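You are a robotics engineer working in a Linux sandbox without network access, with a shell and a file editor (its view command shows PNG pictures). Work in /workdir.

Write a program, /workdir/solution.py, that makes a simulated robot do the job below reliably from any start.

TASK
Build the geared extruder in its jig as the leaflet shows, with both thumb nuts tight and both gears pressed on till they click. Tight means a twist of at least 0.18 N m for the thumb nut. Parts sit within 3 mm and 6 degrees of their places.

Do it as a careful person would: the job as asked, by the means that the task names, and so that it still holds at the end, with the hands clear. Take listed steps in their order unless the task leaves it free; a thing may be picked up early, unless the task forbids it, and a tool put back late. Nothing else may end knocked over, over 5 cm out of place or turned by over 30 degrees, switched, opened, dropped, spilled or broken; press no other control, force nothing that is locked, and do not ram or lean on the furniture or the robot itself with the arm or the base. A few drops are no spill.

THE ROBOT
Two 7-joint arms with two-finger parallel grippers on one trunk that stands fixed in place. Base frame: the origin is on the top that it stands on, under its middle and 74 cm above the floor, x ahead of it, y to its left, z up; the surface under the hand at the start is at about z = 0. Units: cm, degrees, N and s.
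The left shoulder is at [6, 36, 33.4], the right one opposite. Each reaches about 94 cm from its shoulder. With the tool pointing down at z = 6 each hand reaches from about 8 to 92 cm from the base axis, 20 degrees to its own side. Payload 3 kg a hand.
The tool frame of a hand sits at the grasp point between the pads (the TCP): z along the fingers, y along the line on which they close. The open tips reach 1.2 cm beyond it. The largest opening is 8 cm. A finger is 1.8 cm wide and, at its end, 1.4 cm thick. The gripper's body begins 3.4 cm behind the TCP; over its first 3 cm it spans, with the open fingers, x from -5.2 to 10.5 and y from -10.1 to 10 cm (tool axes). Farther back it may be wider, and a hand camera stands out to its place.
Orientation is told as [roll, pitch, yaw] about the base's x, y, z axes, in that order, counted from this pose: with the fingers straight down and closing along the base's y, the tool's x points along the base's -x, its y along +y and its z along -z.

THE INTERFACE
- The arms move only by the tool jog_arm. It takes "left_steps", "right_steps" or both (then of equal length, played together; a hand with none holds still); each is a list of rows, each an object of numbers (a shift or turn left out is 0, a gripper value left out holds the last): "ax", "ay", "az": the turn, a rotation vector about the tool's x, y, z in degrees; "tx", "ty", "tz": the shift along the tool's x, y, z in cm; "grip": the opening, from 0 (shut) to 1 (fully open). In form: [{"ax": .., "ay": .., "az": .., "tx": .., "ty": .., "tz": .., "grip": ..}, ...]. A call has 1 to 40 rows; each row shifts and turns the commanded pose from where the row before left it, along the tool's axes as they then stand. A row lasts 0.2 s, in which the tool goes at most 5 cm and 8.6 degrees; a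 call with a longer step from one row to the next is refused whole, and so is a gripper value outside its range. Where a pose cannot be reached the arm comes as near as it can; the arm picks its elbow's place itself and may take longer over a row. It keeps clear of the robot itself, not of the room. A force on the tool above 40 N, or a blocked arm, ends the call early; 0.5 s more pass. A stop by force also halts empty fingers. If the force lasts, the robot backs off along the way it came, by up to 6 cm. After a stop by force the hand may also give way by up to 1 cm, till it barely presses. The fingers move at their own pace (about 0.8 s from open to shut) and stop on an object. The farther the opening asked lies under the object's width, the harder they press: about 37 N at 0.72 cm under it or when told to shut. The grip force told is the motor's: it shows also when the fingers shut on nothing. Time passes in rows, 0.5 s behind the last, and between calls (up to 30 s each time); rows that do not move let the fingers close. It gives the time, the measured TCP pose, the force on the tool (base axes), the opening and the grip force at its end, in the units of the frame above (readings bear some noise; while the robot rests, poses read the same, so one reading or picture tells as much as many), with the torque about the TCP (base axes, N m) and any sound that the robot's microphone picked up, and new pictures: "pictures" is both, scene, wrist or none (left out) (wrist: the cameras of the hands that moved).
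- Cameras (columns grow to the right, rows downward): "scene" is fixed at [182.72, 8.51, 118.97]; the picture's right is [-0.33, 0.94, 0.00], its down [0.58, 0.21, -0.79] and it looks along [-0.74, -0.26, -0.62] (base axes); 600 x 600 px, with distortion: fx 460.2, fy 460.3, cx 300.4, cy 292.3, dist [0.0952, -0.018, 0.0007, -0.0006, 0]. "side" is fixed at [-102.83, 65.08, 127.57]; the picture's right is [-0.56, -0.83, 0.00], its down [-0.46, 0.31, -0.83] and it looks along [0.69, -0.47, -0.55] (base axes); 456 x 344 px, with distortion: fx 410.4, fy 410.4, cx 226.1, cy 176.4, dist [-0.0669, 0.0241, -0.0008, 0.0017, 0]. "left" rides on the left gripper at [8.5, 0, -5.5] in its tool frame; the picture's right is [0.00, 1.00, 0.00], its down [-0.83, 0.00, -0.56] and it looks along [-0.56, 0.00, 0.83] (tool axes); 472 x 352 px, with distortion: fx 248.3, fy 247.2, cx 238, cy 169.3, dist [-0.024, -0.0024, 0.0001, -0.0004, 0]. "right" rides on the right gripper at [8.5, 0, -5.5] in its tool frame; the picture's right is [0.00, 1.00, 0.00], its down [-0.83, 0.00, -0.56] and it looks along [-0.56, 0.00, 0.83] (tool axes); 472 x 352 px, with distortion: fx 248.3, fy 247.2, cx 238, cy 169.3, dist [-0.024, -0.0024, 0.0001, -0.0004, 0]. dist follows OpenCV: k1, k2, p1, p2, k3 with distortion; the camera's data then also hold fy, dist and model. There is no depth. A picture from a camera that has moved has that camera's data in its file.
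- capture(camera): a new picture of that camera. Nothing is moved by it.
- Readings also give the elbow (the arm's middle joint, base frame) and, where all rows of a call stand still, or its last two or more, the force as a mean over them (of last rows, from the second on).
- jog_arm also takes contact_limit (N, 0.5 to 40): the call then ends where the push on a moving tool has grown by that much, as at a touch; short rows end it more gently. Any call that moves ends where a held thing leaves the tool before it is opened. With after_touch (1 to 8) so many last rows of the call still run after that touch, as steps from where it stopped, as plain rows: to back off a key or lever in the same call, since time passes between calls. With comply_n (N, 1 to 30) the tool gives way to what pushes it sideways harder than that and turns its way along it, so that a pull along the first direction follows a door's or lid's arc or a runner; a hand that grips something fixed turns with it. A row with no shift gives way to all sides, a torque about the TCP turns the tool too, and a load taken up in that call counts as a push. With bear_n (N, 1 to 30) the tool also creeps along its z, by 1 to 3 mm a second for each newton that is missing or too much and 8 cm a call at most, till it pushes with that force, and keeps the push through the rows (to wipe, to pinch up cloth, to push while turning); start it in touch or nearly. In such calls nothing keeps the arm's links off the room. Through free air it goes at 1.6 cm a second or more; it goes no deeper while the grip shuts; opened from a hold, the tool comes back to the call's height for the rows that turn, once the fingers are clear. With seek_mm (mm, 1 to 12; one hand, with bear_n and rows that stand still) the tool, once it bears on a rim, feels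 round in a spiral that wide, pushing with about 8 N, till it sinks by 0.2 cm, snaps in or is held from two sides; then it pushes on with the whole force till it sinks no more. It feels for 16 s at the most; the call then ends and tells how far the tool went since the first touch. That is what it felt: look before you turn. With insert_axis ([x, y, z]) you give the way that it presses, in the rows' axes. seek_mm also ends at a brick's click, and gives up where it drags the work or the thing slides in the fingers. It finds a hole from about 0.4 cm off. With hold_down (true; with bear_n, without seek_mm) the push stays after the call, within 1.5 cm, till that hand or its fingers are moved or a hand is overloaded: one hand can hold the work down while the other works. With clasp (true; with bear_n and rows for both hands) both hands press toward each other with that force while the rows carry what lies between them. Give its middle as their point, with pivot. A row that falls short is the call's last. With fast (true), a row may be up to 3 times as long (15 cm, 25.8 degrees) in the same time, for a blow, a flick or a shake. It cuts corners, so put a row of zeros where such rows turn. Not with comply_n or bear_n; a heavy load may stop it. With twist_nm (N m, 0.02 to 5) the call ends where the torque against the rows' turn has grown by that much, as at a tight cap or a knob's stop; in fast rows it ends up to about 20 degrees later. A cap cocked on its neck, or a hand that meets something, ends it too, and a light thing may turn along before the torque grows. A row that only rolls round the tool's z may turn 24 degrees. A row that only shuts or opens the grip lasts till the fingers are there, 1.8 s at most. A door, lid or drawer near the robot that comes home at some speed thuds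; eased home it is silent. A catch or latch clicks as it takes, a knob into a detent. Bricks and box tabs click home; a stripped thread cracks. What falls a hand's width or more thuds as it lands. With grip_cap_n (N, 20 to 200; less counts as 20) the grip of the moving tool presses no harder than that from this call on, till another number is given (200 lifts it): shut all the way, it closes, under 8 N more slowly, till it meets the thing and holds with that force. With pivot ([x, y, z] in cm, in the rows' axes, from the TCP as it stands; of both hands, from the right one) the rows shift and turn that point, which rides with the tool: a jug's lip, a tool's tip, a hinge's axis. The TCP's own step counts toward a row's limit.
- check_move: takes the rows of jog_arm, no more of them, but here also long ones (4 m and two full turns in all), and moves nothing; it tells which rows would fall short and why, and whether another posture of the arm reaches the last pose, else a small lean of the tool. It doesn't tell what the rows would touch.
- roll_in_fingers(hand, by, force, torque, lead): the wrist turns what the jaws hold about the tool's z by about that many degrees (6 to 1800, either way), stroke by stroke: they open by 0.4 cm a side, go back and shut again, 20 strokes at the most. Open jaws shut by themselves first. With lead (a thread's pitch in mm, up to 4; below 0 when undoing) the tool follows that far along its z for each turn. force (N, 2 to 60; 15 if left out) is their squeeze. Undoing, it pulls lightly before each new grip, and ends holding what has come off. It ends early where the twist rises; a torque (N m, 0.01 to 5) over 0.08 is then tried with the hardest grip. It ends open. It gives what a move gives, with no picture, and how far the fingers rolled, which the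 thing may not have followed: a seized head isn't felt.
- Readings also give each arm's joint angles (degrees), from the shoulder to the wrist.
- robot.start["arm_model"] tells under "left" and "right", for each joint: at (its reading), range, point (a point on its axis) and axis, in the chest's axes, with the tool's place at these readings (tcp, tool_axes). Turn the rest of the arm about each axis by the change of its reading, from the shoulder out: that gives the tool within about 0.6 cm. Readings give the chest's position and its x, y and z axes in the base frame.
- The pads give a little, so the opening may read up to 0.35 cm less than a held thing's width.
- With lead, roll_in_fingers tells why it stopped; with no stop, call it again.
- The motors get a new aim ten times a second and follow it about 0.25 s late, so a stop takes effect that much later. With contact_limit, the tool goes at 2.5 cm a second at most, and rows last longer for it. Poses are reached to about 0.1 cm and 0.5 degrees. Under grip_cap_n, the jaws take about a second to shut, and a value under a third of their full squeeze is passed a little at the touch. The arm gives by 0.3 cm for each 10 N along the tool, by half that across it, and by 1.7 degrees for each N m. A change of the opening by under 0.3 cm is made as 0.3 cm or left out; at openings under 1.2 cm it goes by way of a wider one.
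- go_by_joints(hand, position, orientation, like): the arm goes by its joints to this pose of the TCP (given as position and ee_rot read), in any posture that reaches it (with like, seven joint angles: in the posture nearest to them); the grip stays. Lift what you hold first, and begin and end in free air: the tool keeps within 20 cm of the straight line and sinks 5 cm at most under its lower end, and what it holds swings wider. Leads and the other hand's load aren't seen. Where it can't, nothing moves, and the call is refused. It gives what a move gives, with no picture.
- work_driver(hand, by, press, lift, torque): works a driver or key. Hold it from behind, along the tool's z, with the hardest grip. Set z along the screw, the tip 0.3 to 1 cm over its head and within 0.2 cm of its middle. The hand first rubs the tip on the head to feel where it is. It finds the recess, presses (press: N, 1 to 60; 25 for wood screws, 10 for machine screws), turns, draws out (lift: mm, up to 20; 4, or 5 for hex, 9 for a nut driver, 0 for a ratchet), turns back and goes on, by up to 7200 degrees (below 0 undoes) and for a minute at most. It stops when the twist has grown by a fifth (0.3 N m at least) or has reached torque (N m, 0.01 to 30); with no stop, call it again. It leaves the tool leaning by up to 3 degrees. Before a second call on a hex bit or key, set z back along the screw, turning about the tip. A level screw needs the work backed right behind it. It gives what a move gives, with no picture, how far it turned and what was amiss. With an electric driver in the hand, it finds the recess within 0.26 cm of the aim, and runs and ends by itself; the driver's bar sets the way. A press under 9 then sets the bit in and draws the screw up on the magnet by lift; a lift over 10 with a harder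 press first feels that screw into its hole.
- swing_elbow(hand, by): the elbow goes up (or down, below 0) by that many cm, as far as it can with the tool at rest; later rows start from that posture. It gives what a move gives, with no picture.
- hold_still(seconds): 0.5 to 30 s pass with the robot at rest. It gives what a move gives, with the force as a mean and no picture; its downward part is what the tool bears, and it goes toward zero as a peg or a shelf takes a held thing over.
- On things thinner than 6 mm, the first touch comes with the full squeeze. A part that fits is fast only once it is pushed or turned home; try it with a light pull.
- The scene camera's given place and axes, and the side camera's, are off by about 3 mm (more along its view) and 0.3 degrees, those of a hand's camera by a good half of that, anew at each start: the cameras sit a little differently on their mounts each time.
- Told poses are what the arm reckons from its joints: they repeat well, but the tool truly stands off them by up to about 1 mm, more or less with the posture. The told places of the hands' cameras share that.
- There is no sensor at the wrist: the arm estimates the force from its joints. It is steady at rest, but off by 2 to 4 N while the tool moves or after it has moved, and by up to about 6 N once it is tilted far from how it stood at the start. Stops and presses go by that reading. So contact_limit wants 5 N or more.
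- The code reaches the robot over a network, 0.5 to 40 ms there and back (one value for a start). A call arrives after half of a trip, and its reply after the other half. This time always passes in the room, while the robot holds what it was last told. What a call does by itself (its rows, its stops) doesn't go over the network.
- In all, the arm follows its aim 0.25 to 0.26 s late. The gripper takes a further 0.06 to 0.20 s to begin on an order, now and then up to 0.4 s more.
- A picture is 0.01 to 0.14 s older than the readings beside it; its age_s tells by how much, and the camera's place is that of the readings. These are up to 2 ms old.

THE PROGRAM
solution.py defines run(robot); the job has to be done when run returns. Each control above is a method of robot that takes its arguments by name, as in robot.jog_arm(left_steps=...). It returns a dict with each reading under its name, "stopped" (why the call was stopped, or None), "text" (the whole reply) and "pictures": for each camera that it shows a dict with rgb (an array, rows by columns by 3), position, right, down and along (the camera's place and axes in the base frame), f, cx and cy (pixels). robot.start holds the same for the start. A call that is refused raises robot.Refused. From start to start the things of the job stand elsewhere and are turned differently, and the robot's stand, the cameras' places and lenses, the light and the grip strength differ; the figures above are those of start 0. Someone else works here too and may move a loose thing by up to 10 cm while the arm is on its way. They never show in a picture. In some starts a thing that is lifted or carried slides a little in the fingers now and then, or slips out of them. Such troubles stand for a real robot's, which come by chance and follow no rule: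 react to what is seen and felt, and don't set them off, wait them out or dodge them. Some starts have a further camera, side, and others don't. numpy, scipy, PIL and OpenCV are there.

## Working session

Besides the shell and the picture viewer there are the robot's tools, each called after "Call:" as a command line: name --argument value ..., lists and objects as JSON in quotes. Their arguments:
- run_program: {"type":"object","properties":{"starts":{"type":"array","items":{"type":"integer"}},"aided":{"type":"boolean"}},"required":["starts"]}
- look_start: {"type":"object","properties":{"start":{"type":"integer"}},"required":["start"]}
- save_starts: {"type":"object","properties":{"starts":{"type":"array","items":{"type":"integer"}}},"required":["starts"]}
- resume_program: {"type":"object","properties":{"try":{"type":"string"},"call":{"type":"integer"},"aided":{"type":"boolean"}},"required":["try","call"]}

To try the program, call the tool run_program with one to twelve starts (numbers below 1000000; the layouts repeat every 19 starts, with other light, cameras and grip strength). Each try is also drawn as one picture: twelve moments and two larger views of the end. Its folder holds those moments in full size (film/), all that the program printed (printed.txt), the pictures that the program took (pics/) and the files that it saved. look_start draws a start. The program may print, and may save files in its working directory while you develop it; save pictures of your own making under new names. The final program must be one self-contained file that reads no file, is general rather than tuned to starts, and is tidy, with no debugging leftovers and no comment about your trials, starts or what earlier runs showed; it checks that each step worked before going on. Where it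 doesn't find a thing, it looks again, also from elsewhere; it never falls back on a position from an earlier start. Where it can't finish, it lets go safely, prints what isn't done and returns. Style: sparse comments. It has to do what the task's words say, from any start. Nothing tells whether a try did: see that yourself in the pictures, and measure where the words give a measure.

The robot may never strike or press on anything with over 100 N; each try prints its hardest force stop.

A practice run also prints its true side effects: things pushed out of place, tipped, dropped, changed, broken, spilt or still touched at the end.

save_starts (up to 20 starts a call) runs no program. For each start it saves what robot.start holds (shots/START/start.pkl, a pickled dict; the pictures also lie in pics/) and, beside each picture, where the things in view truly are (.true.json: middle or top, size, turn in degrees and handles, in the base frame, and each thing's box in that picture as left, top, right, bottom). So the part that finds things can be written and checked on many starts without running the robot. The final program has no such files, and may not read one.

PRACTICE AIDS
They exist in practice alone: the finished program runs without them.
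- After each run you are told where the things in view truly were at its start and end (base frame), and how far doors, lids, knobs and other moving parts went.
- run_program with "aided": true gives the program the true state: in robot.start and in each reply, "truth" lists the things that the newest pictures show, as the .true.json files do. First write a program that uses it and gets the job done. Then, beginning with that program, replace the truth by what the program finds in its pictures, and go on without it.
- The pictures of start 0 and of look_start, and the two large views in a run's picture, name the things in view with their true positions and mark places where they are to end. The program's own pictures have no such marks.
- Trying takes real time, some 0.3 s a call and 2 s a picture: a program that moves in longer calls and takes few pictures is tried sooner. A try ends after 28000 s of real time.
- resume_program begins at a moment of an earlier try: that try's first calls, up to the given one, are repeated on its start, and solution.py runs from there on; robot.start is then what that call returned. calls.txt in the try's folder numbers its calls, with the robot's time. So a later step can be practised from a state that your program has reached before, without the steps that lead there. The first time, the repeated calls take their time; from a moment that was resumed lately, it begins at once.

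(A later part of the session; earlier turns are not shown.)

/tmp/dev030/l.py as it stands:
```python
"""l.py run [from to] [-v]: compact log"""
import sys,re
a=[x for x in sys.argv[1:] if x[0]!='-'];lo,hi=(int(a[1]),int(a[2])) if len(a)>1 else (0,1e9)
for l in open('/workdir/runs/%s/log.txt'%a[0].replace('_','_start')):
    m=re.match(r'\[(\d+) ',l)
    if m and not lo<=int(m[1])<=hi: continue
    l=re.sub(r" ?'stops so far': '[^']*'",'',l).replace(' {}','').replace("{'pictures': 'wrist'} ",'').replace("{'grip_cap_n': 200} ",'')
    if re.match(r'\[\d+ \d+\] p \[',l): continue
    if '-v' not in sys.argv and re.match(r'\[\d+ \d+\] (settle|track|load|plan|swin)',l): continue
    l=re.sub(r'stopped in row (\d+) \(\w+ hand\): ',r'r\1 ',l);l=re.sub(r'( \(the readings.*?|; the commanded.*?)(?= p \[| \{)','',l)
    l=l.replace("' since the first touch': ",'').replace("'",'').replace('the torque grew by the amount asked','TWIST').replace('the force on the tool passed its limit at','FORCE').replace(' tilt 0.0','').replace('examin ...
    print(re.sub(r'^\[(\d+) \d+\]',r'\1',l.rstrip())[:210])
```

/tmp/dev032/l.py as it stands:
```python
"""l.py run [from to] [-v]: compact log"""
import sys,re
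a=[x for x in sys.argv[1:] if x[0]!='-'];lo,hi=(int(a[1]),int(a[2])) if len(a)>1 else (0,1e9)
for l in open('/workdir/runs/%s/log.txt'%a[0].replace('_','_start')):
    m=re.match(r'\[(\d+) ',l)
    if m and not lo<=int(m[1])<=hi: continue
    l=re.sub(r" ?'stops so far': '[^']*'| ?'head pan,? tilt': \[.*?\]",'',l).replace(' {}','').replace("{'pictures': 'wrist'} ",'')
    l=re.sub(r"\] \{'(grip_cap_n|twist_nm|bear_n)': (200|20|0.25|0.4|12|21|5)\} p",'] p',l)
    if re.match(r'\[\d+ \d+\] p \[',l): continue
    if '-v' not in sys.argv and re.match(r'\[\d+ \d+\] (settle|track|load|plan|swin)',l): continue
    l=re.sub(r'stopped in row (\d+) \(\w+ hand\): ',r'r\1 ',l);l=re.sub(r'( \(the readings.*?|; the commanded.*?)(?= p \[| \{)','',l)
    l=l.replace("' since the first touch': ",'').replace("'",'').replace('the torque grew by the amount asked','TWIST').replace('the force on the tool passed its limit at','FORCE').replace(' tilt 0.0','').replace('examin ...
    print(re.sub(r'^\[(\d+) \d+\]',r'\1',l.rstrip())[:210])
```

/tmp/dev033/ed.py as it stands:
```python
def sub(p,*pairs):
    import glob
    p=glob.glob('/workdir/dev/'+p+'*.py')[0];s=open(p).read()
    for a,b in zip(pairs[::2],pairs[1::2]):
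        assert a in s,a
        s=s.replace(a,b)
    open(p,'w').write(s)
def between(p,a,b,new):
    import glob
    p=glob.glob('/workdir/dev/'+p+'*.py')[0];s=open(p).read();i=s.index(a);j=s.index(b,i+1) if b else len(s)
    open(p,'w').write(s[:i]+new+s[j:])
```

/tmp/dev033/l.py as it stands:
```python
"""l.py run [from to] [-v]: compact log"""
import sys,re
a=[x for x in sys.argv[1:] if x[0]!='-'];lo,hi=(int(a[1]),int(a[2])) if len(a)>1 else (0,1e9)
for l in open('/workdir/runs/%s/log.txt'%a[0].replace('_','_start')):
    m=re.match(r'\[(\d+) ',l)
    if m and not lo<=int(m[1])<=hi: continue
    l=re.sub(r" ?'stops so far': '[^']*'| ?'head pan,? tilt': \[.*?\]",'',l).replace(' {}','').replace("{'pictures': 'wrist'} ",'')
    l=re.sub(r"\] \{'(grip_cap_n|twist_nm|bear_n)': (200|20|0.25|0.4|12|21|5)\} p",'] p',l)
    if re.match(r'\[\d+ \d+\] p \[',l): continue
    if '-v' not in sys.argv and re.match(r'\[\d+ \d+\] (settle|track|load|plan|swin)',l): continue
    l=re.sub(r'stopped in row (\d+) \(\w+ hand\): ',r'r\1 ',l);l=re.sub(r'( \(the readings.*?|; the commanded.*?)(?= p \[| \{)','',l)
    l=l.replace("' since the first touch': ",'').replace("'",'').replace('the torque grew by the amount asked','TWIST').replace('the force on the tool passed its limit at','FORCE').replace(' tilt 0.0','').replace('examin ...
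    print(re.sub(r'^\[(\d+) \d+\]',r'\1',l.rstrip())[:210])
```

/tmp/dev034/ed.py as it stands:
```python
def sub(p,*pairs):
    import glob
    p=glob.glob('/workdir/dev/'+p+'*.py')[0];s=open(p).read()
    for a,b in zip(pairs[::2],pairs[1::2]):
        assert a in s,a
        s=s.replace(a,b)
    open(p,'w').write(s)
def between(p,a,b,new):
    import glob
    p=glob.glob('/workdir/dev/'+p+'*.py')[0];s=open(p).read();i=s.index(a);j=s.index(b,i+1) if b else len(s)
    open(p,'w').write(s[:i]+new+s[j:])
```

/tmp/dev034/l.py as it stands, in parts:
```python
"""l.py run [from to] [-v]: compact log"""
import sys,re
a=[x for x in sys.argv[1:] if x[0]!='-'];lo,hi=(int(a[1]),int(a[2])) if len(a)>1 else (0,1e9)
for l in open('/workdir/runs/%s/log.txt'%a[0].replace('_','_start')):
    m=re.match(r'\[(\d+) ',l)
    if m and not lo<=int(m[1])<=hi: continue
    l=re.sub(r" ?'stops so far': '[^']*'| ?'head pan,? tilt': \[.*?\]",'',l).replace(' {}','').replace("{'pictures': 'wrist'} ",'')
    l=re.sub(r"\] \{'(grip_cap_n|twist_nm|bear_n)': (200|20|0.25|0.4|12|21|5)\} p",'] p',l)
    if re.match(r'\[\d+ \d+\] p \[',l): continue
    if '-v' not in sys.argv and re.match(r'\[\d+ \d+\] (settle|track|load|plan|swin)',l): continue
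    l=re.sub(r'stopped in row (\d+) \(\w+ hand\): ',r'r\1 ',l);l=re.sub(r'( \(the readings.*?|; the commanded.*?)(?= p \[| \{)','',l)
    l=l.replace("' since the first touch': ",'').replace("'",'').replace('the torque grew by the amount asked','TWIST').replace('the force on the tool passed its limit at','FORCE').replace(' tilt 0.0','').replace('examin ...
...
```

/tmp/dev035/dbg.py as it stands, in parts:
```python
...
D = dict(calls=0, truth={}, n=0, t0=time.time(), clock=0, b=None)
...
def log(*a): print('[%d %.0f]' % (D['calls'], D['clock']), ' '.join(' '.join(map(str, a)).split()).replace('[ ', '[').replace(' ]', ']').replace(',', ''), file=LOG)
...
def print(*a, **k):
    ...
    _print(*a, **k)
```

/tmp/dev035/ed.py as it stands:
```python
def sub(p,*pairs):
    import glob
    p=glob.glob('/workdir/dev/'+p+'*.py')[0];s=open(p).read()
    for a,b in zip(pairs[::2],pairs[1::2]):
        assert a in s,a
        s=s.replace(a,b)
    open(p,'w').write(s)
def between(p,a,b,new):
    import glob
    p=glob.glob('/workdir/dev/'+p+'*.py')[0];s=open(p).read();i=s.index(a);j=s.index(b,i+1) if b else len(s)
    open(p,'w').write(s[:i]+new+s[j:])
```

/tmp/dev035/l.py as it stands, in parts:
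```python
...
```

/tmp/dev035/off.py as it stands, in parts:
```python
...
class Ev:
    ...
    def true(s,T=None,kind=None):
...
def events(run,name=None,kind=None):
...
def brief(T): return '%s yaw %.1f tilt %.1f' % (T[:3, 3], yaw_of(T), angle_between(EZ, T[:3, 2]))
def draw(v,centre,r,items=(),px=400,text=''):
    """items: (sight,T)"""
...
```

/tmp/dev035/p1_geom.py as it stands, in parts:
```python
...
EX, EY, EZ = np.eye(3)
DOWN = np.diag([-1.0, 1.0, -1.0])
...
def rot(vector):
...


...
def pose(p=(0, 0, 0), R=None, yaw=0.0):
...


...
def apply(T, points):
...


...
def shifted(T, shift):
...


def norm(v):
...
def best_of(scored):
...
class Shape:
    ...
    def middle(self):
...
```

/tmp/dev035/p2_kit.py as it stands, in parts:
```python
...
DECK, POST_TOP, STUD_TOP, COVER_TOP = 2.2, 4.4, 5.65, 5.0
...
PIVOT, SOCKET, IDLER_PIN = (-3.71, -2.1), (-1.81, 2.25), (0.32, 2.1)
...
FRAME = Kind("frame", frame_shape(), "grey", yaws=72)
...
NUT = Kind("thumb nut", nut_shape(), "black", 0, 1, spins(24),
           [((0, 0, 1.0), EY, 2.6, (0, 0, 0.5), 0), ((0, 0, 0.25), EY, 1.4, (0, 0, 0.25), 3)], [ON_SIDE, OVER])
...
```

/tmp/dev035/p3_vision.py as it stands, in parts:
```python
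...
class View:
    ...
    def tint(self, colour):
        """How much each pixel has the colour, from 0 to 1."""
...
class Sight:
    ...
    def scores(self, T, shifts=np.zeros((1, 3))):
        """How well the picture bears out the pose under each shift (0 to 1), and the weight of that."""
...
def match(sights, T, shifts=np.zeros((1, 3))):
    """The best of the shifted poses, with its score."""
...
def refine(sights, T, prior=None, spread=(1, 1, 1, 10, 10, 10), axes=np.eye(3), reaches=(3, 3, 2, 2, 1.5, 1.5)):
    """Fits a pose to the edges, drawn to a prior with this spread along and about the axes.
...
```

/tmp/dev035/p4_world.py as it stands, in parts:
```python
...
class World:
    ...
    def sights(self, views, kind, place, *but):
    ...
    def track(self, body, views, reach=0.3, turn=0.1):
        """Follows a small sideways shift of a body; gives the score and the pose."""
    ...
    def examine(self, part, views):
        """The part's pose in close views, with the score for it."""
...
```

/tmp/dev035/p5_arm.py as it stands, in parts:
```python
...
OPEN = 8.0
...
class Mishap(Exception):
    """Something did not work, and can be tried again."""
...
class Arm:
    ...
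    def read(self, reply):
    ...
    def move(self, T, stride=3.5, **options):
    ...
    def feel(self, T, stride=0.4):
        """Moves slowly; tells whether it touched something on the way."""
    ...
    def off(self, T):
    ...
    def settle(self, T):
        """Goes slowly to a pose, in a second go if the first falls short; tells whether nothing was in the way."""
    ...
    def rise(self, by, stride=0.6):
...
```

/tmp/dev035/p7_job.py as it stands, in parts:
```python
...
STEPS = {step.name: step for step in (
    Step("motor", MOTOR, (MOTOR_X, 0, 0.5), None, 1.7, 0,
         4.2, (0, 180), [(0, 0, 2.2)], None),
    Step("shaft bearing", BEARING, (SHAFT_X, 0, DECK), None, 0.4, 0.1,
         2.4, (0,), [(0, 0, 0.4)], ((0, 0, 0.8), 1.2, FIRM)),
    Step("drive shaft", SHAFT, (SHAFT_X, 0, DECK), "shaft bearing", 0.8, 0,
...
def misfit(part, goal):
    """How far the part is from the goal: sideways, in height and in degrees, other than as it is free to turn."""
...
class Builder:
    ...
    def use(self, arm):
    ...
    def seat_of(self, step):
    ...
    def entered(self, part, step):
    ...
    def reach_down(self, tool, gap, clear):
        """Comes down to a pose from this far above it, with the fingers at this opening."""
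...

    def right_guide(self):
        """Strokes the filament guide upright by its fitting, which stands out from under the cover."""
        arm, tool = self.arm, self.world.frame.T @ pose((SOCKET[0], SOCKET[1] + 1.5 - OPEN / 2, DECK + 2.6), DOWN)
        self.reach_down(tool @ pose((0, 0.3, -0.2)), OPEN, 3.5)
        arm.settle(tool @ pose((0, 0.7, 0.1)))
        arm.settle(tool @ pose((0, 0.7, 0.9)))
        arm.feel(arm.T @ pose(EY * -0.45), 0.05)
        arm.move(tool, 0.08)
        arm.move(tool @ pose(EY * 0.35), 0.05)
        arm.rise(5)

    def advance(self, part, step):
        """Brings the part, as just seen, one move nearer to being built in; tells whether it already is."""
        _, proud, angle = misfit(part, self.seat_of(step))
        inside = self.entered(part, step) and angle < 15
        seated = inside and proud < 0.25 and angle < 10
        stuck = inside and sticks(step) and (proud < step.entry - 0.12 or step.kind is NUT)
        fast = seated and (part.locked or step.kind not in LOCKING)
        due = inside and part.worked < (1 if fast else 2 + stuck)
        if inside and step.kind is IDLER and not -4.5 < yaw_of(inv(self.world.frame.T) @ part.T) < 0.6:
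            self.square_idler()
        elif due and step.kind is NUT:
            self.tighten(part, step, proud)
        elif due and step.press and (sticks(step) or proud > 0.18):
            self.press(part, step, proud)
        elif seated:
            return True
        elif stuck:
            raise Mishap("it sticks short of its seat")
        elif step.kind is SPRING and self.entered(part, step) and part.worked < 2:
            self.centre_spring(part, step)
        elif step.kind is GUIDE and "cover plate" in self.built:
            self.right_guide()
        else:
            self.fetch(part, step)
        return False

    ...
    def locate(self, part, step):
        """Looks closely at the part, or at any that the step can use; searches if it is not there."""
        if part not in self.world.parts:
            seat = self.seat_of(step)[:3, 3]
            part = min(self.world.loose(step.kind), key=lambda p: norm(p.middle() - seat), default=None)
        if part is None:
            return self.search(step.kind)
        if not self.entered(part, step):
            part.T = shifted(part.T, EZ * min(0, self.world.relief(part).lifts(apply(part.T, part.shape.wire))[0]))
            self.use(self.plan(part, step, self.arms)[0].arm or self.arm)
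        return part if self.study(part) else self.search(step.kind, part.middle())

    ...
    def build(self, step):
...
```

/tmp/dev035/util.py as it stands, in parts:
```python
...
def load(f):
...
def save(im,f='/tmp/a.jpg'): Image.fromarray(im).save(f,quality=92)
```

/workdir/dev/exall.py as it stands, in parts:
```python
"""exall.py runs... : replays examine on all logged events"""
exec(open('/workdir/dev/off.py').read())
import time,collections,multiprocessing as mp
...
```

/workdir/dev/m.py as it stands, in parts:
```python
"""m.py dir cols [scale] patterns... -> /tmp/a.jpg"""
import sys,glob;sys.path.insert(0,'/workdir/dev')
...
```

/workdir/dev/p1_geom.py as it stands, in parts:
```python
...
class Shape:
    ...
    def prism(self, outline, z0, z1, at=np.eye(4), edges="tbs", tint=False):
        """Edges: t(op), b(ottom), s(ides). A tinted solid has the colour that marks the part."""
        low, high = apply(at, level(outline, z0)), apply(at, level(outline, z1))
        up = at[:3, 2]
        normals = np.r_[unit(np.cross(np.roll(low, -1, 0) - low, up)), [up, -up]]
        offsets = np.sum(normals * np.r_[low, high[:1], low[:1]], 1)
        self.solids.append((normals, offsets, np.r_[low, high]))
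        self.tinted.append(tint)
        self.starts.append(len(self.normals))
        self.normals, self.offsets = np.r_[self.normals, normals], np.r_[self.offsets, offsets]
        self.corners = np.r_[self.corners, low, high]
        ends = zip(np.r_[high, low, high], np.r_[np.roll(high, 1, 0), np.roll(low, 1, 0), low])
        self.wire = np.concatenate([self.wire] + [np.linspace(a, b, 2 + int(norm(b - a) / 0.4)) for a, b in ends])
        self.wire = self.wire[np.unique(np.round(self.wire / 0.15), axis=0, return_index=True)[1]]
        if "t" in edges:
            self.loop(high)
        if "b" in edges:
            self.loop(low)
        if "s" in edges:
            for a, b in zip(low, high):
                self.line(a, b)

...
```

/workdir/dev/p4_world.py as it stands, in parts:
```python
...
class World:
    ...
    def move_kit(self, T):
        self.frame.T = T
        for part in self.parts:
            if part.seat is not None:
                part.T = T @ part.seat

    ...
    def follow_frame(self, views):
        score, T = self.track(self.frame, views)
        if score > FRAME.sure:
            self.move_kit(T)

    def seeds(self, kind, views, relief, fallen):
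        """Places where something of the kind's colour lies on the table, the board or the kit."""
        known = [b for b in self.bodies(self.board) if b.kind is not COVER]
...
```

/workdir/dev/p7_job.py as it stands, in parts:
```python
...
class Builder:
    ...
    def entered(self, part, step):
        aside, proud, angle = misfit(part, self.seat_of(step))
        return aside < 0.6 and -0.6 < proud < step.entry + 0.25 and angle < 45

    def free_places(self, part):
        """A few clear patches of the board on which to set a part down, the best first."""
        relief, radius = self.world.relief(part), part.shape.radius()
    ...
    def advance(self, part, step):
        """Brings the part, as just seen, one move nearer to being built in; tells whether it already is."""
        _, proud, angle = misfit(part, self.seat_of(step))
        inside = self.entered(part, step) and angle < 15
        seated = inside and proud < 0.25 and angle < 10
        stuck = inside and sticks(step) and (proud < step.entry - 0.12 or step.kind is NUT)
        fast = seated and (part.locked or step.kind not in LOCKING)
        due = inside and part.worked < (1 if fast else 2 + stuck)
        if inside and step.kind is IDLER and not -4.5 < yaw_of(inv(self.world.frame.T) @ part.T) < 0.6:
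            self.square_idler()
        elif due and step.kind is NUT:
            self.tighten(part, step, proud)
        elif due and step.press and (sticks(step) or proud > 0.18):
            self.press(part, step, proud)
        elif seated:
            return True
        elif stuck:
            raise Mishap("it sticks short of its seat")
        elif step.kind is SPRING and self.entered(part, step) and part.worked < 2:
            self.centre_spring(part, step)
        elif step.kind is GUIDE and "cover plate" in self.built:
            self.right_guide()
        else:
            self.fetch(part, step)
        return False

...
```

```bash
cd /workdir; cat > /tmp/t.py <<'EOF'
exec(open('/workdir/dev/off.py').read())
from PIL import Image
ims=[]
for run,call in (('035_start104',386),('035_start69',489),('035_start69',519),('035_start69',501)):
    e=[e for e in events(run,'examine') if e.call==call][0]
    sc,T=e.world.examine(e.part,e.views)
    sg=e.world.sights(e.views,NUT,e.part.middle(),e.part)
    G=refine(sg,pose(np.array(e.true()['centre'])-[0,0,.75]),spread=(1,1,1,.01,.01,10))
    print(run,call,'%.2f'%sc,brief(T),'right %.2f'%match(sg,G)[0],[(round(float(s.scores(X)[0][0]),2),s.scores(X)[1]) for X in (T,G) for s in sg])
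    for v,s in zip(e.views,sg):
        ims.append(draw(v,apply(G,NUT.shape.middle()),45,[(s,T),(s,G)],330,'%s:%d'%(run,call)))
        v.image=np.repeat(v.tint('black')[...,None],3,2)*255;ims.append(draw(v,apply(G,NUT.shape.middle()),45,[],330))
Image.fromarray(np.concatenate([np.concatenate(ims[i:i+4],1) for i in range(0,16,4)])).save('/tmp/a.jpg',quality=90)
EOF
python3 /tmp/t.py
```

```text
035_start104 386 0.63 [54.88  5.82  6.61] yaw -100.6 tilt 39.8 right 0.75 [(0.74, 127), (0.63, 136), (0.76, 135), (0.76, 136)]
035_start69 489 0.33 [41.8   5.84  6.64] yaw 0.1 tilt 40.4 right 0.44 [(0.44, 124), (0.32, 135), (0.46, 135), (0.44, 136)]
035_start69 519 0.53 [41.24  5.3   6.65] yaw -0.5 tilt 39.5 right 0.62 [(0.47, 135), (0.7, 127), (0.56, 135), (0.7, 135)]
035_start69 501 0.34 [41.15  5.96  6.38] yaw 5.0 tilt 0.0 right 0.45 [(0.55, 136), (0.4, 135), (0.52, 135), (0.39, 136)]
```

View /tmp/a.jpg

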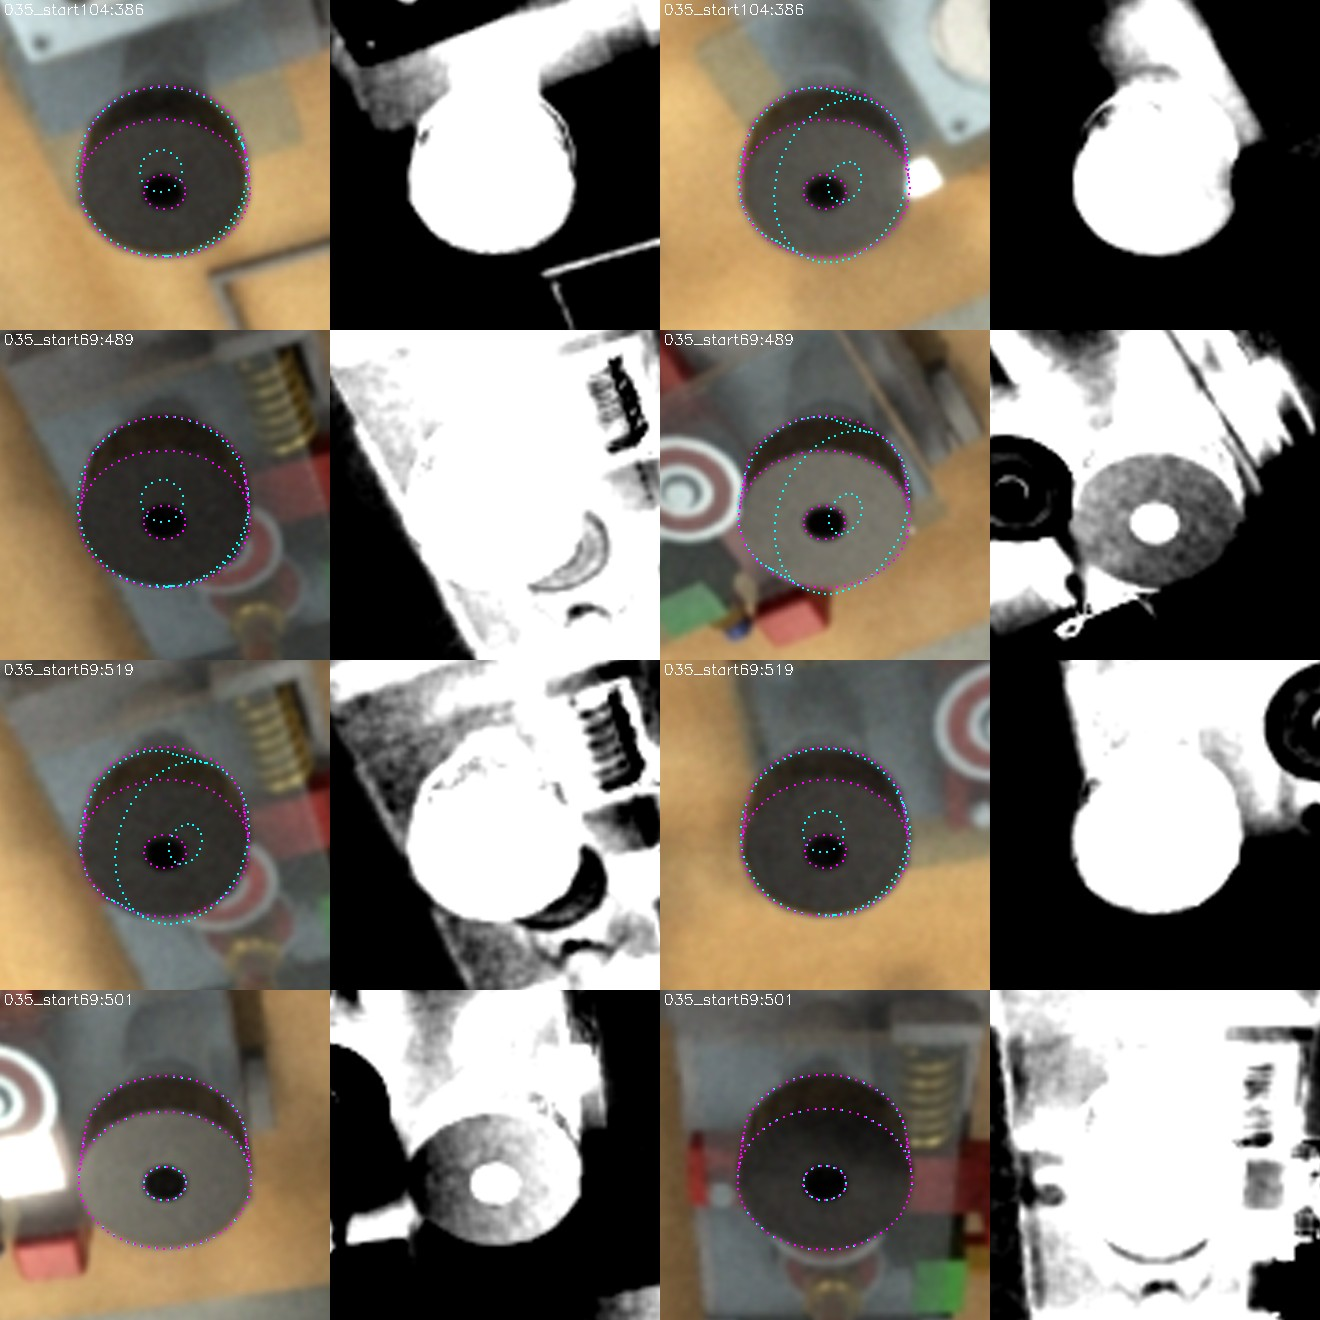

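```bash
cd /workdir; cat > /tmp/e.py <<'EOF'
exec(open('dev/ed.py').read())
sub('p1','''        self.wire = np.concatenate([self.wire] + [np.linspace(a, b, 2 + int(norm(b - a) / 0.4)) for a, b in ends])
''','''        lines = [np.linspace(a, b, 2 + int(norm(b - a) / 0.4)) for a, b in ends]
        self.wire = np.concatenate([self.wire, [low.mean(0), high.mean(0)], *lines])
''')
sub('p7','''        _, proud, angle = misfit(part, self.seat_of(step))
        inside = self.entered(part, step) and angle < 15
''','''        aside, proud, angle = misfit(part, self.seat_of(step))
        if step.kind is NUT:  # it cannot lean on its stud
            angle = 0
        inside = self.entered(part, step) and angle < 15
''','''        elif stuck:
''','''        elif stuck or (part.locked and aside < 1):
''')
EOF
python3 /tmp/e.py; for s in 103 62 63 64 65 66 67 70 71; do echo -n "$s: "; awk '/STEP 11/{f=1} /STEP 12/{f=0} f' runs/035_start$s/log.txt | grep -o "examine.*" | sed 's/.*true//; s/err.*//; s/yaw.*tilt//' | tr '\n' ';'; echo; done;  python3 dev/l.py 035_64 0 9999 -v | awk '/TIP/{f=1} f' | head -36 | cut -c1-200
```

```text
103:  [45.9 8.9 4.0]  12 ; [45.9 8.8 4.0]  0 ;
62:  [45.9 8.7 4.0]  0 ;
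63:  [45.9 8.9 3.8]  26 ; [45.9 8.9 3.8]  27 ; [45.9 8.9 3.8]  26 ; [45.9 8.9 3.8]  27 ; [45.9 8.9 3.8]  28 ; [45.9 8.8 3.9]  18 ; [45.9 8.6 4.0]  0 ;
64:  [45.9 9.0 3.8]  26 ; [45.9 8.9 3.8]  26 ; [45.9 8.9 3.8]  30 ; [45.8 8.9 3.8]  30 ; [45.9 8.9 3.8]  28 ; [45.9 8.9 3.8]  31 ; [45.9 8.9 3.8]  30 ; [45.8 8.9 3.8]  27 ; [45.9 8.9 3.8]  27 ; [45.8 8.9 3.8]  28 ; [45.8 8.9 3.8]  27 ; [45.8 8.9 3.8]  27 ; [45.8 8.9 3.8]  31 ; [45.9 8.8 3.8]  30 ; [45.9 8.8 3.8]  27 ; [45.8 8.8 3.8]  27 ; [45.8 8.8 3.8]  26 ; [45.8 8.8 3.8]  30 ; [45.8 8.8 3.8]  30 ; [45.8 8.8 3.8]  30 ;
65:  [45.8 8.9 4.0]  0 ;
66:  [45.9 8.8 4.0]  0 ;
67:  [46.0 8.5 3.8]  29 ; [46.0 8.5 3.8]  29 ; [46.0 8.5 3.8]  29 ; [46.0 8.5 3.8]  29 ; [46.0 8.5 3.8]  29 ; [46.0 8.5 3.8]  29 ; [46.0 8.5 3.8]  29 ; [46.0 8.5 3.8]  29 ; [46.1 8.5 3.8]  29 ; [39.6 17.3 0.7]  90 ; [39.6 17.3 0.7]  90 ; [39.6 17.3 0.7]  90 ; [39.6 17.3 0.7]  90 ; [39.6 17.3 0.7]  90 ; [39.6 17.3 0.7]  90 ; [39.6 17.3 0.7]  90 ; [39.6 17.3 0.7]  90 ; [39.6 17.3 0.7]  90 ; [39.6 17.3 0.7]  90 ; [39.6 17.3 0.7]  90 ;
70:  [40.9 8.8 4.0]  7 ;
71:  [45.9 9.1 3.8]  26 ; [45.9 9.0 3.8]  26 ; [45.9 9.0 3.9]  18 ; [45.9 8.7 4.0]  0 ;
615 TIP
618 settle [0 0 2 3]
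619 settle [3 1 2 3]
620 TOUCH p [45.88 5.33 5.66] F [1.4 1.9 1.0] Tz -0.11 gap 7.99
621 === STEP 11 filament guide real 3634
625 track frame 0.46 moved [0.01 0.05 0.] -0.1
625 track filament guide 0.23 moved [0.06 0.07 0.] 0.4
625 ex filament guide 0.52 [45.97 8.03 3.24] yaw -1.2 tilt 26.1 | true [45.9 9.0 3.8] yaw 180.0 tilt 26 err [0.07 -0.07 0.11]
625 MISFIT [0.21 -0.09 26.12] kit [-1.76 2.07 2.44] yaw -1.1 tilt 26.1
625 >> right_guide
628 settle [-9 4 5 4]
629 settle [8 1 -1 4]
630 settle [-3 -2 0 3]
631 settle [1 -4 0 4]
639 track frame 0.40 moved [-0.03 -0.07 0.] 0.2
639 track filament guide 0.25 moved [0.06 0.06 0.] 0.4
639 ex filament guide 0.55 [45.94 7.92 3.28] yaw -1.1 tilt 27.0 | true [45.9 8.9 3.8] yaw -180.0 tilt 26 err [0.04 -0.07 0.14]
639 MISFIT [0.2 -0.06 26.98] kit [-1.75 2.04 2.48] yaw -1.1 tilt 27.0
639 >> right_guide
642 settle [-7 -1 0 2]
643 settle [4 -7 6 5]
644 settle [-3 1 -5 4]
645 settle [7 1 2 1]
653 track frame 0.42 moved [-0.01 -0.02 -0.] 0.1
653 track filament guide 0.22 moved [0.06 -0.04 -0.] 0.5
653 ex filament guide 0.55 [45.92 7.9 3.26] yaw -1.1 tilt 29.9 | true [45.9 8.9 3.8] yaw 180.0 tilt 30 err [0.03 -0.05 0.07]
653 MISFIT [0.23 -0.13 29.91] kit [-1.76 2.04 2.46] yaw -1.2 tilt 29.9
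653 >> right_guide
656 settle [-3 1 -3 4]
657 settle [3 -2 6 4]
658 settle [-7 1 -3 5]
659 settle [7 -4 -1 4]
667 track frame 0.41 moved [-0.01 -0.01 0.] 0.0
667 track filament guide 0.21 moved [0.05 0.06 0.] 0.1
667 ex filament guide 0.53 [45.93 7.92 3.27] yaw -1.3 tilt 29.7 | true [45.8 8.9 3.8] yaw 180.0 tilt 30 err [0.12 -0.04 0.08]
667 MISFIT [0.25 -0.12 29.73] kit [-1.74 2.06 2.47] yaw -1.4 tilt 29.7
```

```bash
cd /workdir; python3 dev/l.py 035_67 0 9999 | grep -B14 -A12 "180 N" | cut -c1-220
```

```text
703 {bear_n: 1} p [54.35 5.98 7.91] F [-7.3 -1.7 2.0] Tz 0.01 gap 2.35
703 >> caught
704 TOUCH p [54.34 6.0 7.91] F [-0.3 -1.4 0.1] Tz 0.01 gap 2.35
705 TOUCH p [54.35 6.0 7.91] F [-0.3 -1.8 -0.1] Tz 0.01 gap 2.35
706 TOUCH p [54.35 6.0 7.91] F [-0.3 -1.8 -0.1] Tz 0.02 gap 2.35
706 inserted None at [0.12 0.08 0.61] yaw -0.7 tilt 0.2
714 ex thumb nut 0.63 [54.4 6.04 6.41] yaw -104.9 | true [54.4 6.0 7.1] yaw 50.0 tilt 0 err [0. 0.04 0.06]
714 MISFIT [0.03 0.61 0.] kit [6.63 0.02 5.61] yaw -104.7
714 >> tighten
752 {twist_nm: 0.25} STOP:r6 TWIST p [54.41 6.02 7.39] F [-2.9 -1.0 -0.9] Tz -0.01 gap 2.38
754 {twist_nm: 0.4} STOP:r7 TWIST p [54.39 6.03 7.4] F [-2.7 -3.5 -0.2] Tz 0.09 gap 2.38
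761 ex thumb nut 0.69 [54.37 5.96 5.87] yaw -12.0 | true [54.4 6.0 6.6] yaw -113.0 tilt 0 err [-0.03 -0.04 0.02]
761 MISFIT [0.03 0.08 0.] kit [6.62 -0.03 5.08] yaw -11.8
761 TIP
766 STOP:r11 FORCE 180 N p [46.04 6.52 6.75] F [-2.4 -1.8 -2.5] Tz 0.0 gap 7.99
767 === STEP 11 filament guide real 4218
771 ex filament guide 0.57 [45.99 7.5 3.24] yaw -1.9 tilt 30.0 | true [46.0 8.5 3.8] yaw -180.0 tilt 29 err [0.01 -0.06 0.05]
771 MISFIT [0.35 -0.15 30.08] kit [-1.83 1.47 2.44] yaw -1.6 tilt 30.0
771 >> right_guide
785 ex filament guide 0.66 [46.01 7.5 3.24] yaw -1.5 tilt 30.0 | true [46.0 8.5 3.8] yaw -180.0 tilt 29 err [0.02 -0.06 0.05]
785 MISFIT [0.35 -0.15 30.06] kit [-1.81 1.47 2.44] yaw -1.2 tilt 30.0
785 >> right_guide
799 ex filament guide 0.65 [46.01 7.5 3.24] yaw -1.1 tilt 30.0 | true [46.0 8.5 3.8] yaw -180.0 tilt 29 err [0.02 -0.05 0.05]
799 MISFIT [0.35 -0.15 30.05] kit [-1.81 1.47 2.44] yaw -0.8 tilt 30.0
799 >> right_guide
813 ex filament guide 0.66 [46.01 7.5 3.24] yaw -1.1 tilt 30.0 | true [46.0 8.5 3.8] yaw -180.0 tilt 29 err [0.02 -0.05 0.05]
813 MISFIT [0.35 -0.15 30.05] kit [-1.81 1.47 2.44] yaw -0.8 tilt 30.0
```

```bash
cd /workdir; grep -E "^\[(75[5-9]|76[0-9]|77[01]) " runs/035_start67/log.txt | cut -c1-330; sed -n 758,770p runs/035_start67/calls.txt; ls runs/035_start67/pics | grep -E "^7(59|61|69|71)"; python3 - <<'EOF'
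import json
for f in ('759_left','761_left','759_right','761_right'):
    try: print(f,{k:v for k,v in json.load(open('/workdir/runs/035_start67/pics/%s.json'%f)).items() if k in('position','right','along')})
    except Exception as e: pass
EOF
```

```text
[761 2023] track frame 0.42 moved [-0.02 -0.02 0.] -0.1
[761 2023] examine thumb nut 0.69 [54.37 5.96 5.87] yaw -12.0 tilt 0.0 | true [54.4 6.0 6.6] yaw -113.0 tilt 0 err [-0.03 -0.04 0.02]
[761 2023] MISFIT [0.03 0.08 0.] kit [6.62 -0.03 5.08] yaw -11.8 tilt 0.0
[761 2023] TIP
[764 2032] settle [-3 -1 4 3]
[765 2035] settle [6 1 3 3]
[766 2037] STOP:stopped in row 11 (right hand): the force on the tool passed its limit at 180 N (the readings are from after the stop); the commanded pose is now the p [46.04 6.52 6.75] F [-2.4 -1.8 -2.5] Tz 0.0 gap 7.99
[767 2040] === STEP 11 filament guide real 4218
[771 2048] track frame 0.20 moved [0.06 -0. -0.] 0.0
[771 2048] track filament guide 0.45 moved [-0. 0.01 -0.] 0.3
[771 2048] examine filament guide 0.57 [45.99 7.5 3.24] yaw -1.9 tilt 30.0 | true [46.0 8.5 3.8] yaw -180.0 tilt 29 err [0.01 -0.06 0.05]
[771 2048] MISFIT [0.35 -0.15 30.08] kit [-1.83 1.47 2.44] yaw -1.6 tilt 30.0
[771 2048] >> right_guide
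758 2018.0 s jog_arm
759 2018.7 s jog_arm
760 2021.9 s jog_arm
761 2022.6 s jog_arm
762 2028.8 s jog_arm
763 2029.7 s jog_arm
764 2031.6 s jog_arm
765 2034.6 s jog_arm
766 2037.2 s jog_arm
767 2040.1 s jog_arm
768 2042.3 s jog_arm
769 2043.1 s jog_arm
770 2046.9 s jog_arm
```

```bash
cd /workdir; cat > /tmp/e.py <<'EOF'
exec(open('dev/ed.py').read())
between('p7','    def right_guide(self):','    def advance(','''    def right_guide(self):
        """Pushes the top of the filament guide back upright with one finger tip, beside its fitting."""
        arm, R = self.arm, rot(EX * -34 * ("large gear" in self.built)) @ DOWN
        way = [self.world.frame.T @ pose((SOCKET[0] + 1.25, SOCKET[1] + ahead, DECK + high), R) @ pose((0, -OPEN / 2, -1.2))
               for ahead, high in ((2.3, 1.45), (1.45, 1.45), (0.45, 1.75))]
        self.reach_down(way[0], OPEN, 3.5)
        if arm.settle(way[1]):
            arm.feel(way[2], 0.07)
        arm.move(way[0], 0.15)
        arm.rise(5)

''')
sub('p7','''            self.right_guide()
''','''            if not self.entered(part, step):
                raise Mishap("it has left its socket, and the cover plate is in the way")
            self.right_guide()
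''')
sub('p4','''        score, T = self.track(self.frame, views)
        if score > FRAME.sure:
''','''        score, T = self.track(self.frame, views)
        if score < 1.8 * FRAME.sure:
            far_score, far = self.track(self.frame, views, 2.0, 1.0)
            score, T = best_of([(score, T), (far_score - 0.1, far)])
        if score > FRAME.sure:
''','''        self.frame.T = T
        for part''','''        self.frame.T = T
        if norm((T - self.board.T)[:3, 3]) > 0.4:
            self.board.T = T
        for part''')
EOF
cat dev/ed.py; python3 /tmp/e.py; grep -n -A14 "def right_guide" dev/p7_job.py; ls runs/035_start64/state* | tr '\n' ' ' | sed 's/runs.035_start64.state//g'; grep STEP runs/035_start64/log.txt | tail -4; python3 dev/mk.py state=runs/035_start64/state621.pkl stop=12 limit=300
```

```text
def sub(p,*pairs):
    import glob
    p=glob.glob('/workdir/dev/'+p+'*.py')[0];s=open(p).read()
    for a,b in zip(pairs[::2],pairs[1::2]):
        assert a in s,a
        s=s.replace(a,b)
    open(p,'w').write(s)
def between(p,a,b,new):
    import glob
    p=glob.glob('/workdir/dev/'+p+'*.py')[0];s=open(p).read();i=s.index(a);j=s.index(b,i+1) if b else len(s)
    open(p,'w').write(s[:i]+new+s[j:])
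488:    def right_guide(self):
489-        """Pushes the top of the filament guide back upright with one finger tip, beside its fitting."""
490-        arm, R = self.arm, rot(EX * -34 * ("large gear" in self.built)) @ DOWN
491-        way = [self.world.frame.T @ pose((SOCKET[0] + 1.25, SOCKET[1] + ahead, DECK + high), R) @ pose((0, -OPEN / 2, -1.2))
492-               for ahead, high in ((2.3, 1.45), (1.45, 1.45), (0.45, 1.75))]
493-        self.reach_down(way[0], OPEN, 3.5)
494-        if arm.settle(way[1]):
495-            arm.feel(way[2], 0.07)
496-        arm.move(way[0], 0.15)
497-        arm.rise(5)
498-
499-    def advance(self, part, step):
500-        """Brings the part, as just seen, one move nearer to being built in; tells whether it already is."""
501-        aside, proud, angle = misfit(part, self.seat_of(step))
502-        if step.kind is NUT:  # it cannot lean on its stud
022.pkl 052.pkl 064.pkl 072.pkl 076.pkl 088.pkl 093.pkl 1008.pkl 1012.pkl 1059.pkl 1111.pkl 121.pkl 133.pkl 141.pkl 154.pkl 158.pkl 170.pkl 178.pkl 182.pkl 194.pkl 201.pkl 205.pkl 217.pkl 225.pkl 238.pkl 242.pkl 256.pkl 260.pkl 277.pkl 298.pkl 310.pkl 317.pkl 321.pkl 333.pkl 338.pkl 350.pkl 357.pkl 361.pkl 373.pkl 378.pkl 395.pkl 422.pkl 434.pkl 441.pkl 445.pkl 458.pkl 471.pkl 520.pkl 524.pkl 536.pkl 541.pkl 553.pkl 562.pkl 611.pkl 621.pkl 635.pkl 649.pkl 663.pkl 677.pkl 691.pkl 705.pkl 719.pkl 733.pkl 747.pkl 761.pkl 775.pkl 789.pkl 803.pkl 817.pkl 831.pkl 845.pkl 859.pkl 873.pkl 887.pkl 901.pkl 915.pkl 923.pkl 936.pkl 940.pkl 959.pkl 971.pkl 976.pkl 988.pkl 995.pkl [621 1666] === STEP 11 filament guide real 3634
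[901 2583] === STEP 12 small gear real 5176
[940 2691] === STEP 13 large gear real 5360
[1012 2858] === STEP 14 filament guide real 5614
2007 lines
loads; undefined: set()
```

Call:
resume_program --try "035_start64" --call 621 --aided true

```text
start 64: the program ran to its end; ended at 1666 s after 0 calls; force stops 0; side effects: none; picture: runs/036_start64/film.png
truly, at the start (base frame, cm): extruder motor middle [84.6, -7.0, 3.6], turned 152.0 degrees; sealed bearing middle [75.7, -3.0, 2.0], turned 180.0 degrees; drive shaft middle [64.2, -3.0, 3.4], turned 180.0 degrees; idler arm middle [63.2, -9.7, 1.8], turned -167.0 degrees; sealed bearing middle [70.2, -3.0, 2.0], turned 180.0 degrees; idler spring middle [43.6, 0.1, 1.4], turned -131.0 degrees; filament guide middle [55.4, 13.5, 1.8], turned 105.0 degrees; cover plate middle [47.7, -9.0, 2.1], turned 180.0 degrees; thumb nut middle [58.3, -6.4, 1.6], turned 103.0 degrees; thumb nut middle [35.8, 1.2, 1.6], turned -91.0 degrees; small gear middle [35.8, -17.0, 1.9], turned -175.0 degrees; large gear middle [17.8, 12.5, 1.9], turned 15.0 degrees; extruder leaflet middle [45.7, -31.0, 13.3], turned -180.0 degrees; extruder frame middle [47.7, 6.0, 3.6], turned 180.0 degrees; extruder kit board middle [47.7, -1.5, 1.0], turned 180.0 degrees; blue network lead middle [93.0, 12.8, 0.3]
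truly, at the end (base frame, cm): extruder motor middle [50.9, 5.9, 4.5], turned 0.0 degrees; sealed bearing middle [44.4, 6.0, 4.2], turned 104.0 degrees; drive shaft middle [46.3, 6.0, 5.5], turned 104.0 degrees; idler arm middle [44.1, 6.7, 4.0], turned 178.0 degrees; sealed bearing middle [46.3, 6.0, 3.4], turned -164.0 degrees; idler spring middle [42.1, 8.1, 3.6], turned 180.0 degrees; filament guide middle [45.9, 9.0, 3.8], turned 180.0 degrees; cover plate middle [47.7, 5.9, 5.5], turned 180.0 degrees; thumb nut middle [54.3, 5.9, 6.6], turned 154.0 degrees; thumb nut middle [41.2, 6.0, 6.6], turned -13.0 degrees; small gear middle [35.8, -17.0, 1.9], turned -175.0 degrees; large gear middle [17.8, 12.5, 1.9], turned 15.0 degrees; extruder frame middle [47.7, 6.0, 3.6], turned 180.0 degrees; extruder kit board middle [47.7, -1.5, 1.0], turned -180.0 degrees; extruder leaflet middle [45.7, -31.0, 13.3], turned -180.0 degrees
built 9
```

```bash
cd /workdir; cat runs/036_start64/log.txt | cut -c1-200; cat > /tmp/x1.txt <<'EOF'
def tip(b):
    log('TIP'); tool = b.world.frame.T @ pose((SOCKET[0], SOCKET[1] + 1.15 - OPEN / 2, DECK + 2.4), DOWN)
    b.reach_down(shifted(tool, EZ * 0.8), OPEN, 3.5); b.arm.feel(tool, 0.05); b.arm.rise(5)
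def experiment(b):
    D['skip'] = 0; G = STEPS['filament guide']
    b.build(G)
    for i in range(3):
        if i == 1: b.use(b.arms[b.arm is b.arms[0]])
        tip(b); b.build(G)
    tip(b); b.build(STEPS['small gear']); b.build(STEPS['large gear']); b.build(G)
EOF
python3 dev/mk.py state=runs/035_start64/state621.pkl limit=1500 exp=/tmp/x1.txt
```

```text
[621 0] === STEP 11 filament guide real 1870
[621 0] TIME LIMIT
[621 0] PRINT built 9
[621 0] END real 1870 cpu 2 built 9
2017 lines
loads; undefined: set()
```

Call:
resume_program --try "035_start64" --call 621 --aided true

```text
start 64: the program ran to its end; ended at 3016 s after 349 calls; force stops 0; side effects: none; picture: runs/037_start64/film.png
truly, at the start (base frame, cm): extruder motor middle [84.6, -7.0, 3.6], turned 152.0 degrees; sealed bearing middle [75.7, -3.0, 2.0], turned 180.0 degrees; drive shaft middle [64.2, -3.0, 3.4], turned 180.0 degrees; idler arm middle [63.2, -9.7, 1.8], turned -167.0 degrees; sealed bearing middle [70.2, -3.0, 2.0], turned 180.0 degrees; idler spring middle [43.6, 0.1, 1.4], turned -131.0 degrees; filament guide middle [55.4, 13.5, 1.8], turned 105.0 degrees; cover plate middle [47.7, -9.0, 2.1], turned 180.0 degrees; thumb nut middle [58.3, -6.4, 1.6], turned 103.0 degrees; thumb nut middle [35.8, 1.2, 1.6], turned -91.0 degrees; small gear middle [35.8, -17.0, 1.9], turned -175.0 degrees; large gear middle [17.8, 12.5, 1.9], turned 15.0 degrees; extruder leaflet middle [45.7, -31.0, 13.3], turned -180.0 degrees; extruder frame middle [47.7, 6.0, 3.6], turned 180.0 degrees; extruder kit board middle [47.7, -1.5, 1.0], turned 180.0 degrees; blue network lead middle [93.0, 12.8, 0.3]
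truly, at the end (base frame, cm): extruder motor middle [50.9, 5.9, 4.5], turned 0.0 degrees; sealed bearing middle [44.4, 6.0, 4.2], turned 104.0 degrees; drive shaft middle [46.3, 6.0, 5.5], turned 104.0 degrees; idler arm middle [44.1, 6.7, 4.0], turned 178.0 degrees; idler spring middle [42.1, 8.1, 3.6], turned 180.0 degrees; filament guide middle [45.9, 9.0, 3.8], turned 180.0 degrees; cover plate middle [47.7, 5.9, 5.5], turned 180.0 degrees; thumb nut middle [54.3, 5.9, 6.6], turned 154.0 degrees; thumb nut middle [41.2, 6.0, 6.6], turned -13.0 degrees; small gear middle [35.8, -17.0, 1.9], turned -175.0 degrees; large gear middle [17.8, 12.5, 1.9], turned 15.0 degrees; blue network lead middle [93.0, 12.8, 0.3]; white network lead middle [93.0, 6.0, 0.3]; blue network plug middle [104.0, 10.8, 0.6], turned -90.0 degrees; blue network plug middle [104.0, 14.8, 0.6], turned -90.0 degrees; white network plug middle [104.0, 8.0, 0.6], turned -90.0 degrees
filament guide: it is not to be seen
filament guide: it is not to be seen
filament guide: it is not to be seen
filament guide: it is not to be seen
filament guide: it is not to be seen
filament guide: it is not to be seen
filament guide: it is not to be seen
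built 9
```

```bash
cd /workdir; python3 dev/l.py 037_64 0 9999 | grep -v "MISFIT\|STEP" | sed 's/\] yaw.*| true/]/; s/err.*//' | cut -c1-130 | head -70
```

```text
621 >> search
629 spot filament guide 0.37 [86.46 14.83 0.01] yaw -165.0 tilt 7.0
633 ex filament guide 0.23 [84.8 13.89 0.19] [45.9 9.0 3.8] yaw 180.0 tilt 26 
633 spot filament guide 0.35 [89.18 14.37 2.05] yaw 62.2 tilt 153.3
637 ex filament guide 0.23 [86.24 14.26 0.4] [45.9 9.0 3.8] yaw 180.0 tilt 26 
637 spot filament guide 0.00 None
645 spot filament guide 0.41 [86. 14.32 0.59] yaw 117.8 tilt 24.8
649 ex filament guide 0.25 [84.95 14.37 0.6] [45.9 9.0 3.8] yaw 180.0 tilt 26 
649 spot filament guide 0.40 [94.99 9.63 2.01] yaw 85.9 tilt 145.4
654 ex filament guide 0.27 [93.94 10.26 0.17] [45.9 9.0 3.8] yaw 180.0 tilt 26 
654 spot filament guide 0.19 [100.83 15.01 2.08] yaw -60.0 tilt 157.0
662 spot filament guide 0.37 [87.03 11.22 -0.09] yaw -30.0 tilt 7.0
667 ex filament guide 0.26 [90.07 10.64 1.38] [45.9 9.0 3.8] yaw 180.0 tilt 26 
667 spot filament guide 0.00 None
667 PRINT filament guide: it is not to be seen
667 >> recover
670 >> search
678 spot filament guide 0.34 [86.38 14.66 0.26] yaw -151.0 tilt 7.0
682 ex filament guide 0.25 [85.66 13.01 0.52] [45.9 9.0 3.8] yaw 180.0 tilt 26 
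682 spot filament guide 0.00 None
690 spot filament guide 0.38 [85.11 13.71 0.34] yaw -56.8 tilt 17.5
695 ex filament guide 0.27 [85.89 12.39 0.54] [45.9 9.0 3.8] yaw 180.0 tilt 26 
695 spot filament guide 0.38 [87.98 10.54 0.35] yaw 175.4 tilt 38.3
698 ELBOW left 36 [86. 10. 7.] bend 47 0 [4 76 30 45 -36 51 -151]
700 ex filament guide 0.29 [89. 10.42 0.8] [45.9 9.0 3.8] yaw 180.0 tilt 26 
700 spot filament guide 0.37 [90.88 9.27 1.96] yaw 98.9 tilt 139.9
705 ex filament guide 0.28 [88.03 10.55 0.7] [45.9 9.0 3.8] yaw 180.0 tilt 26 
713 spot filament guide 0.36 [86.53 11.36 2.3] yaw 30.0 tilt 173.0
717 ex filament guide 0.30 [90.79 10.76 0.79] [45.9 9.0 3.8] yaw 180.0 tilt 26 
717 spot filament guide 0.00 None
717 PRINT filament guide: it is not to be seen
717 >> recover
720 >> search
728 spot filament guide 0.33 [84.99 13.55 0.58] yaw 127.0 tilt 90.0
732 ex filament guide 0.24 [85.47 13.65 0.1] [45.9 9.0 3.8] yaw 180.0 tilt 26 
732 spot filament guide 0.00 None
740 spot filament guide 0.39 [88.61 10.56 0.34] yaw 170.7 tilt 36.6
744 ELBOW left 33 [85. 11. 6.] bend 16 0 [-2 68 28 68 -50 23 -156]
746 ex filament guide 0.26 [91.98 10.25 0.65] [45.9 9.0 3.8] yaw 180.0 tilt 26 
746 spot filament guide 0.37 [90.36 9.39 1.95] yaw -101.6 tilt 144.4
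750 ex filament guide 0.26 [91.79 10.45 0.62] [45.9 9.0 3.8] yaw 180.0 tilt 26 
750 spot filament guide 0.35 [85.1 13.82 0.46] yaw 135.0 tilt 14.0
754 ex filament guide 0.23 [85.29 13.9 0.71] [45.9 9.0 3.8] yaw 180.0 tilt 26 
762 spot filament guide 0.35 [86.4 11.48 2.55] yaw 30.0 tilt 173.0
767 ex filament guide 0.24 [86.09 12.65 2.17] [45.9 9.0 3.8] yaw 180.0 tilt 26 
767 spot filament guide 0.00 None
767 PRINT filament guide: it is not to be seen
767 >> recover
770 >> search
778 spot filament guide 0.36 [86.59 14.89 0.07] yaw -165.0 tilt 28.0
783 ex filament guide 0.24 [85.39 12.24 0.62] [45.9 9.0 3.8] yaw 180.0 tilt 26 
783 spot filament guide 0.00 None
791 spot filament guide 0.41 [85.48 14.17 0.44] yaw 115.7 tilt 17.6
795 ex filament guide 0.26 [85.11 14.38 0.6] [45.9 9.0 3.8] yaw 180.0 tilt 26 
795 spot filament guide 0.40 [90.89 9.54 2.05] yaw -62.2 tilt 153.3
799 ELBOW left 32 [88. 11. 6.] bend 21 0 [1 73 26 57 -42 27 -164]
801 ex filament guide 0.26 [91.16 10.36 0.6] [45.9 9.0 3.8] yaw 180.0 tilt 26 
801 spot filament guide 0.00 None
809 spot filament guide 0.37 [86.85 11.21 0.32] yaw -30.0 tilt 7.0
812 ELBOW left 36 [85. 12. 7.] bend 42 0 [-2 70 33 57 -40 47 -148]
814 ex filament guide 0.22 [86.48 12.52 1.94] [45.9 9.0 3.8] yaw 180.0 tilt 26 
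814 spot filament guide 0.00 None
814 PRINT filament guide: it is not to be seen
814 >> recover
817 >> search
825 spot filament guide 0.32 [86.48 14.94 -0.49] yaw -165.0 tilt 28.0
829 ex filament guide 0.24 [85.78 14.59 0.4] [45.9 9.0 3.8] yaw 180.0 tilt 26 
829 spot filament guide 0.32 [84.81 13.44 0.69] yaw 127.0 tilt 90.0
832 ELBOW left 30 [84. 14. 7.] bend 36 0 [-4 64 29 68 -37 41 -147]
834 ex filament guide 0.25 [86.35 12.79 1.94] [45.9 9.0 3.8] yaw 180.0 tilt 26 
```

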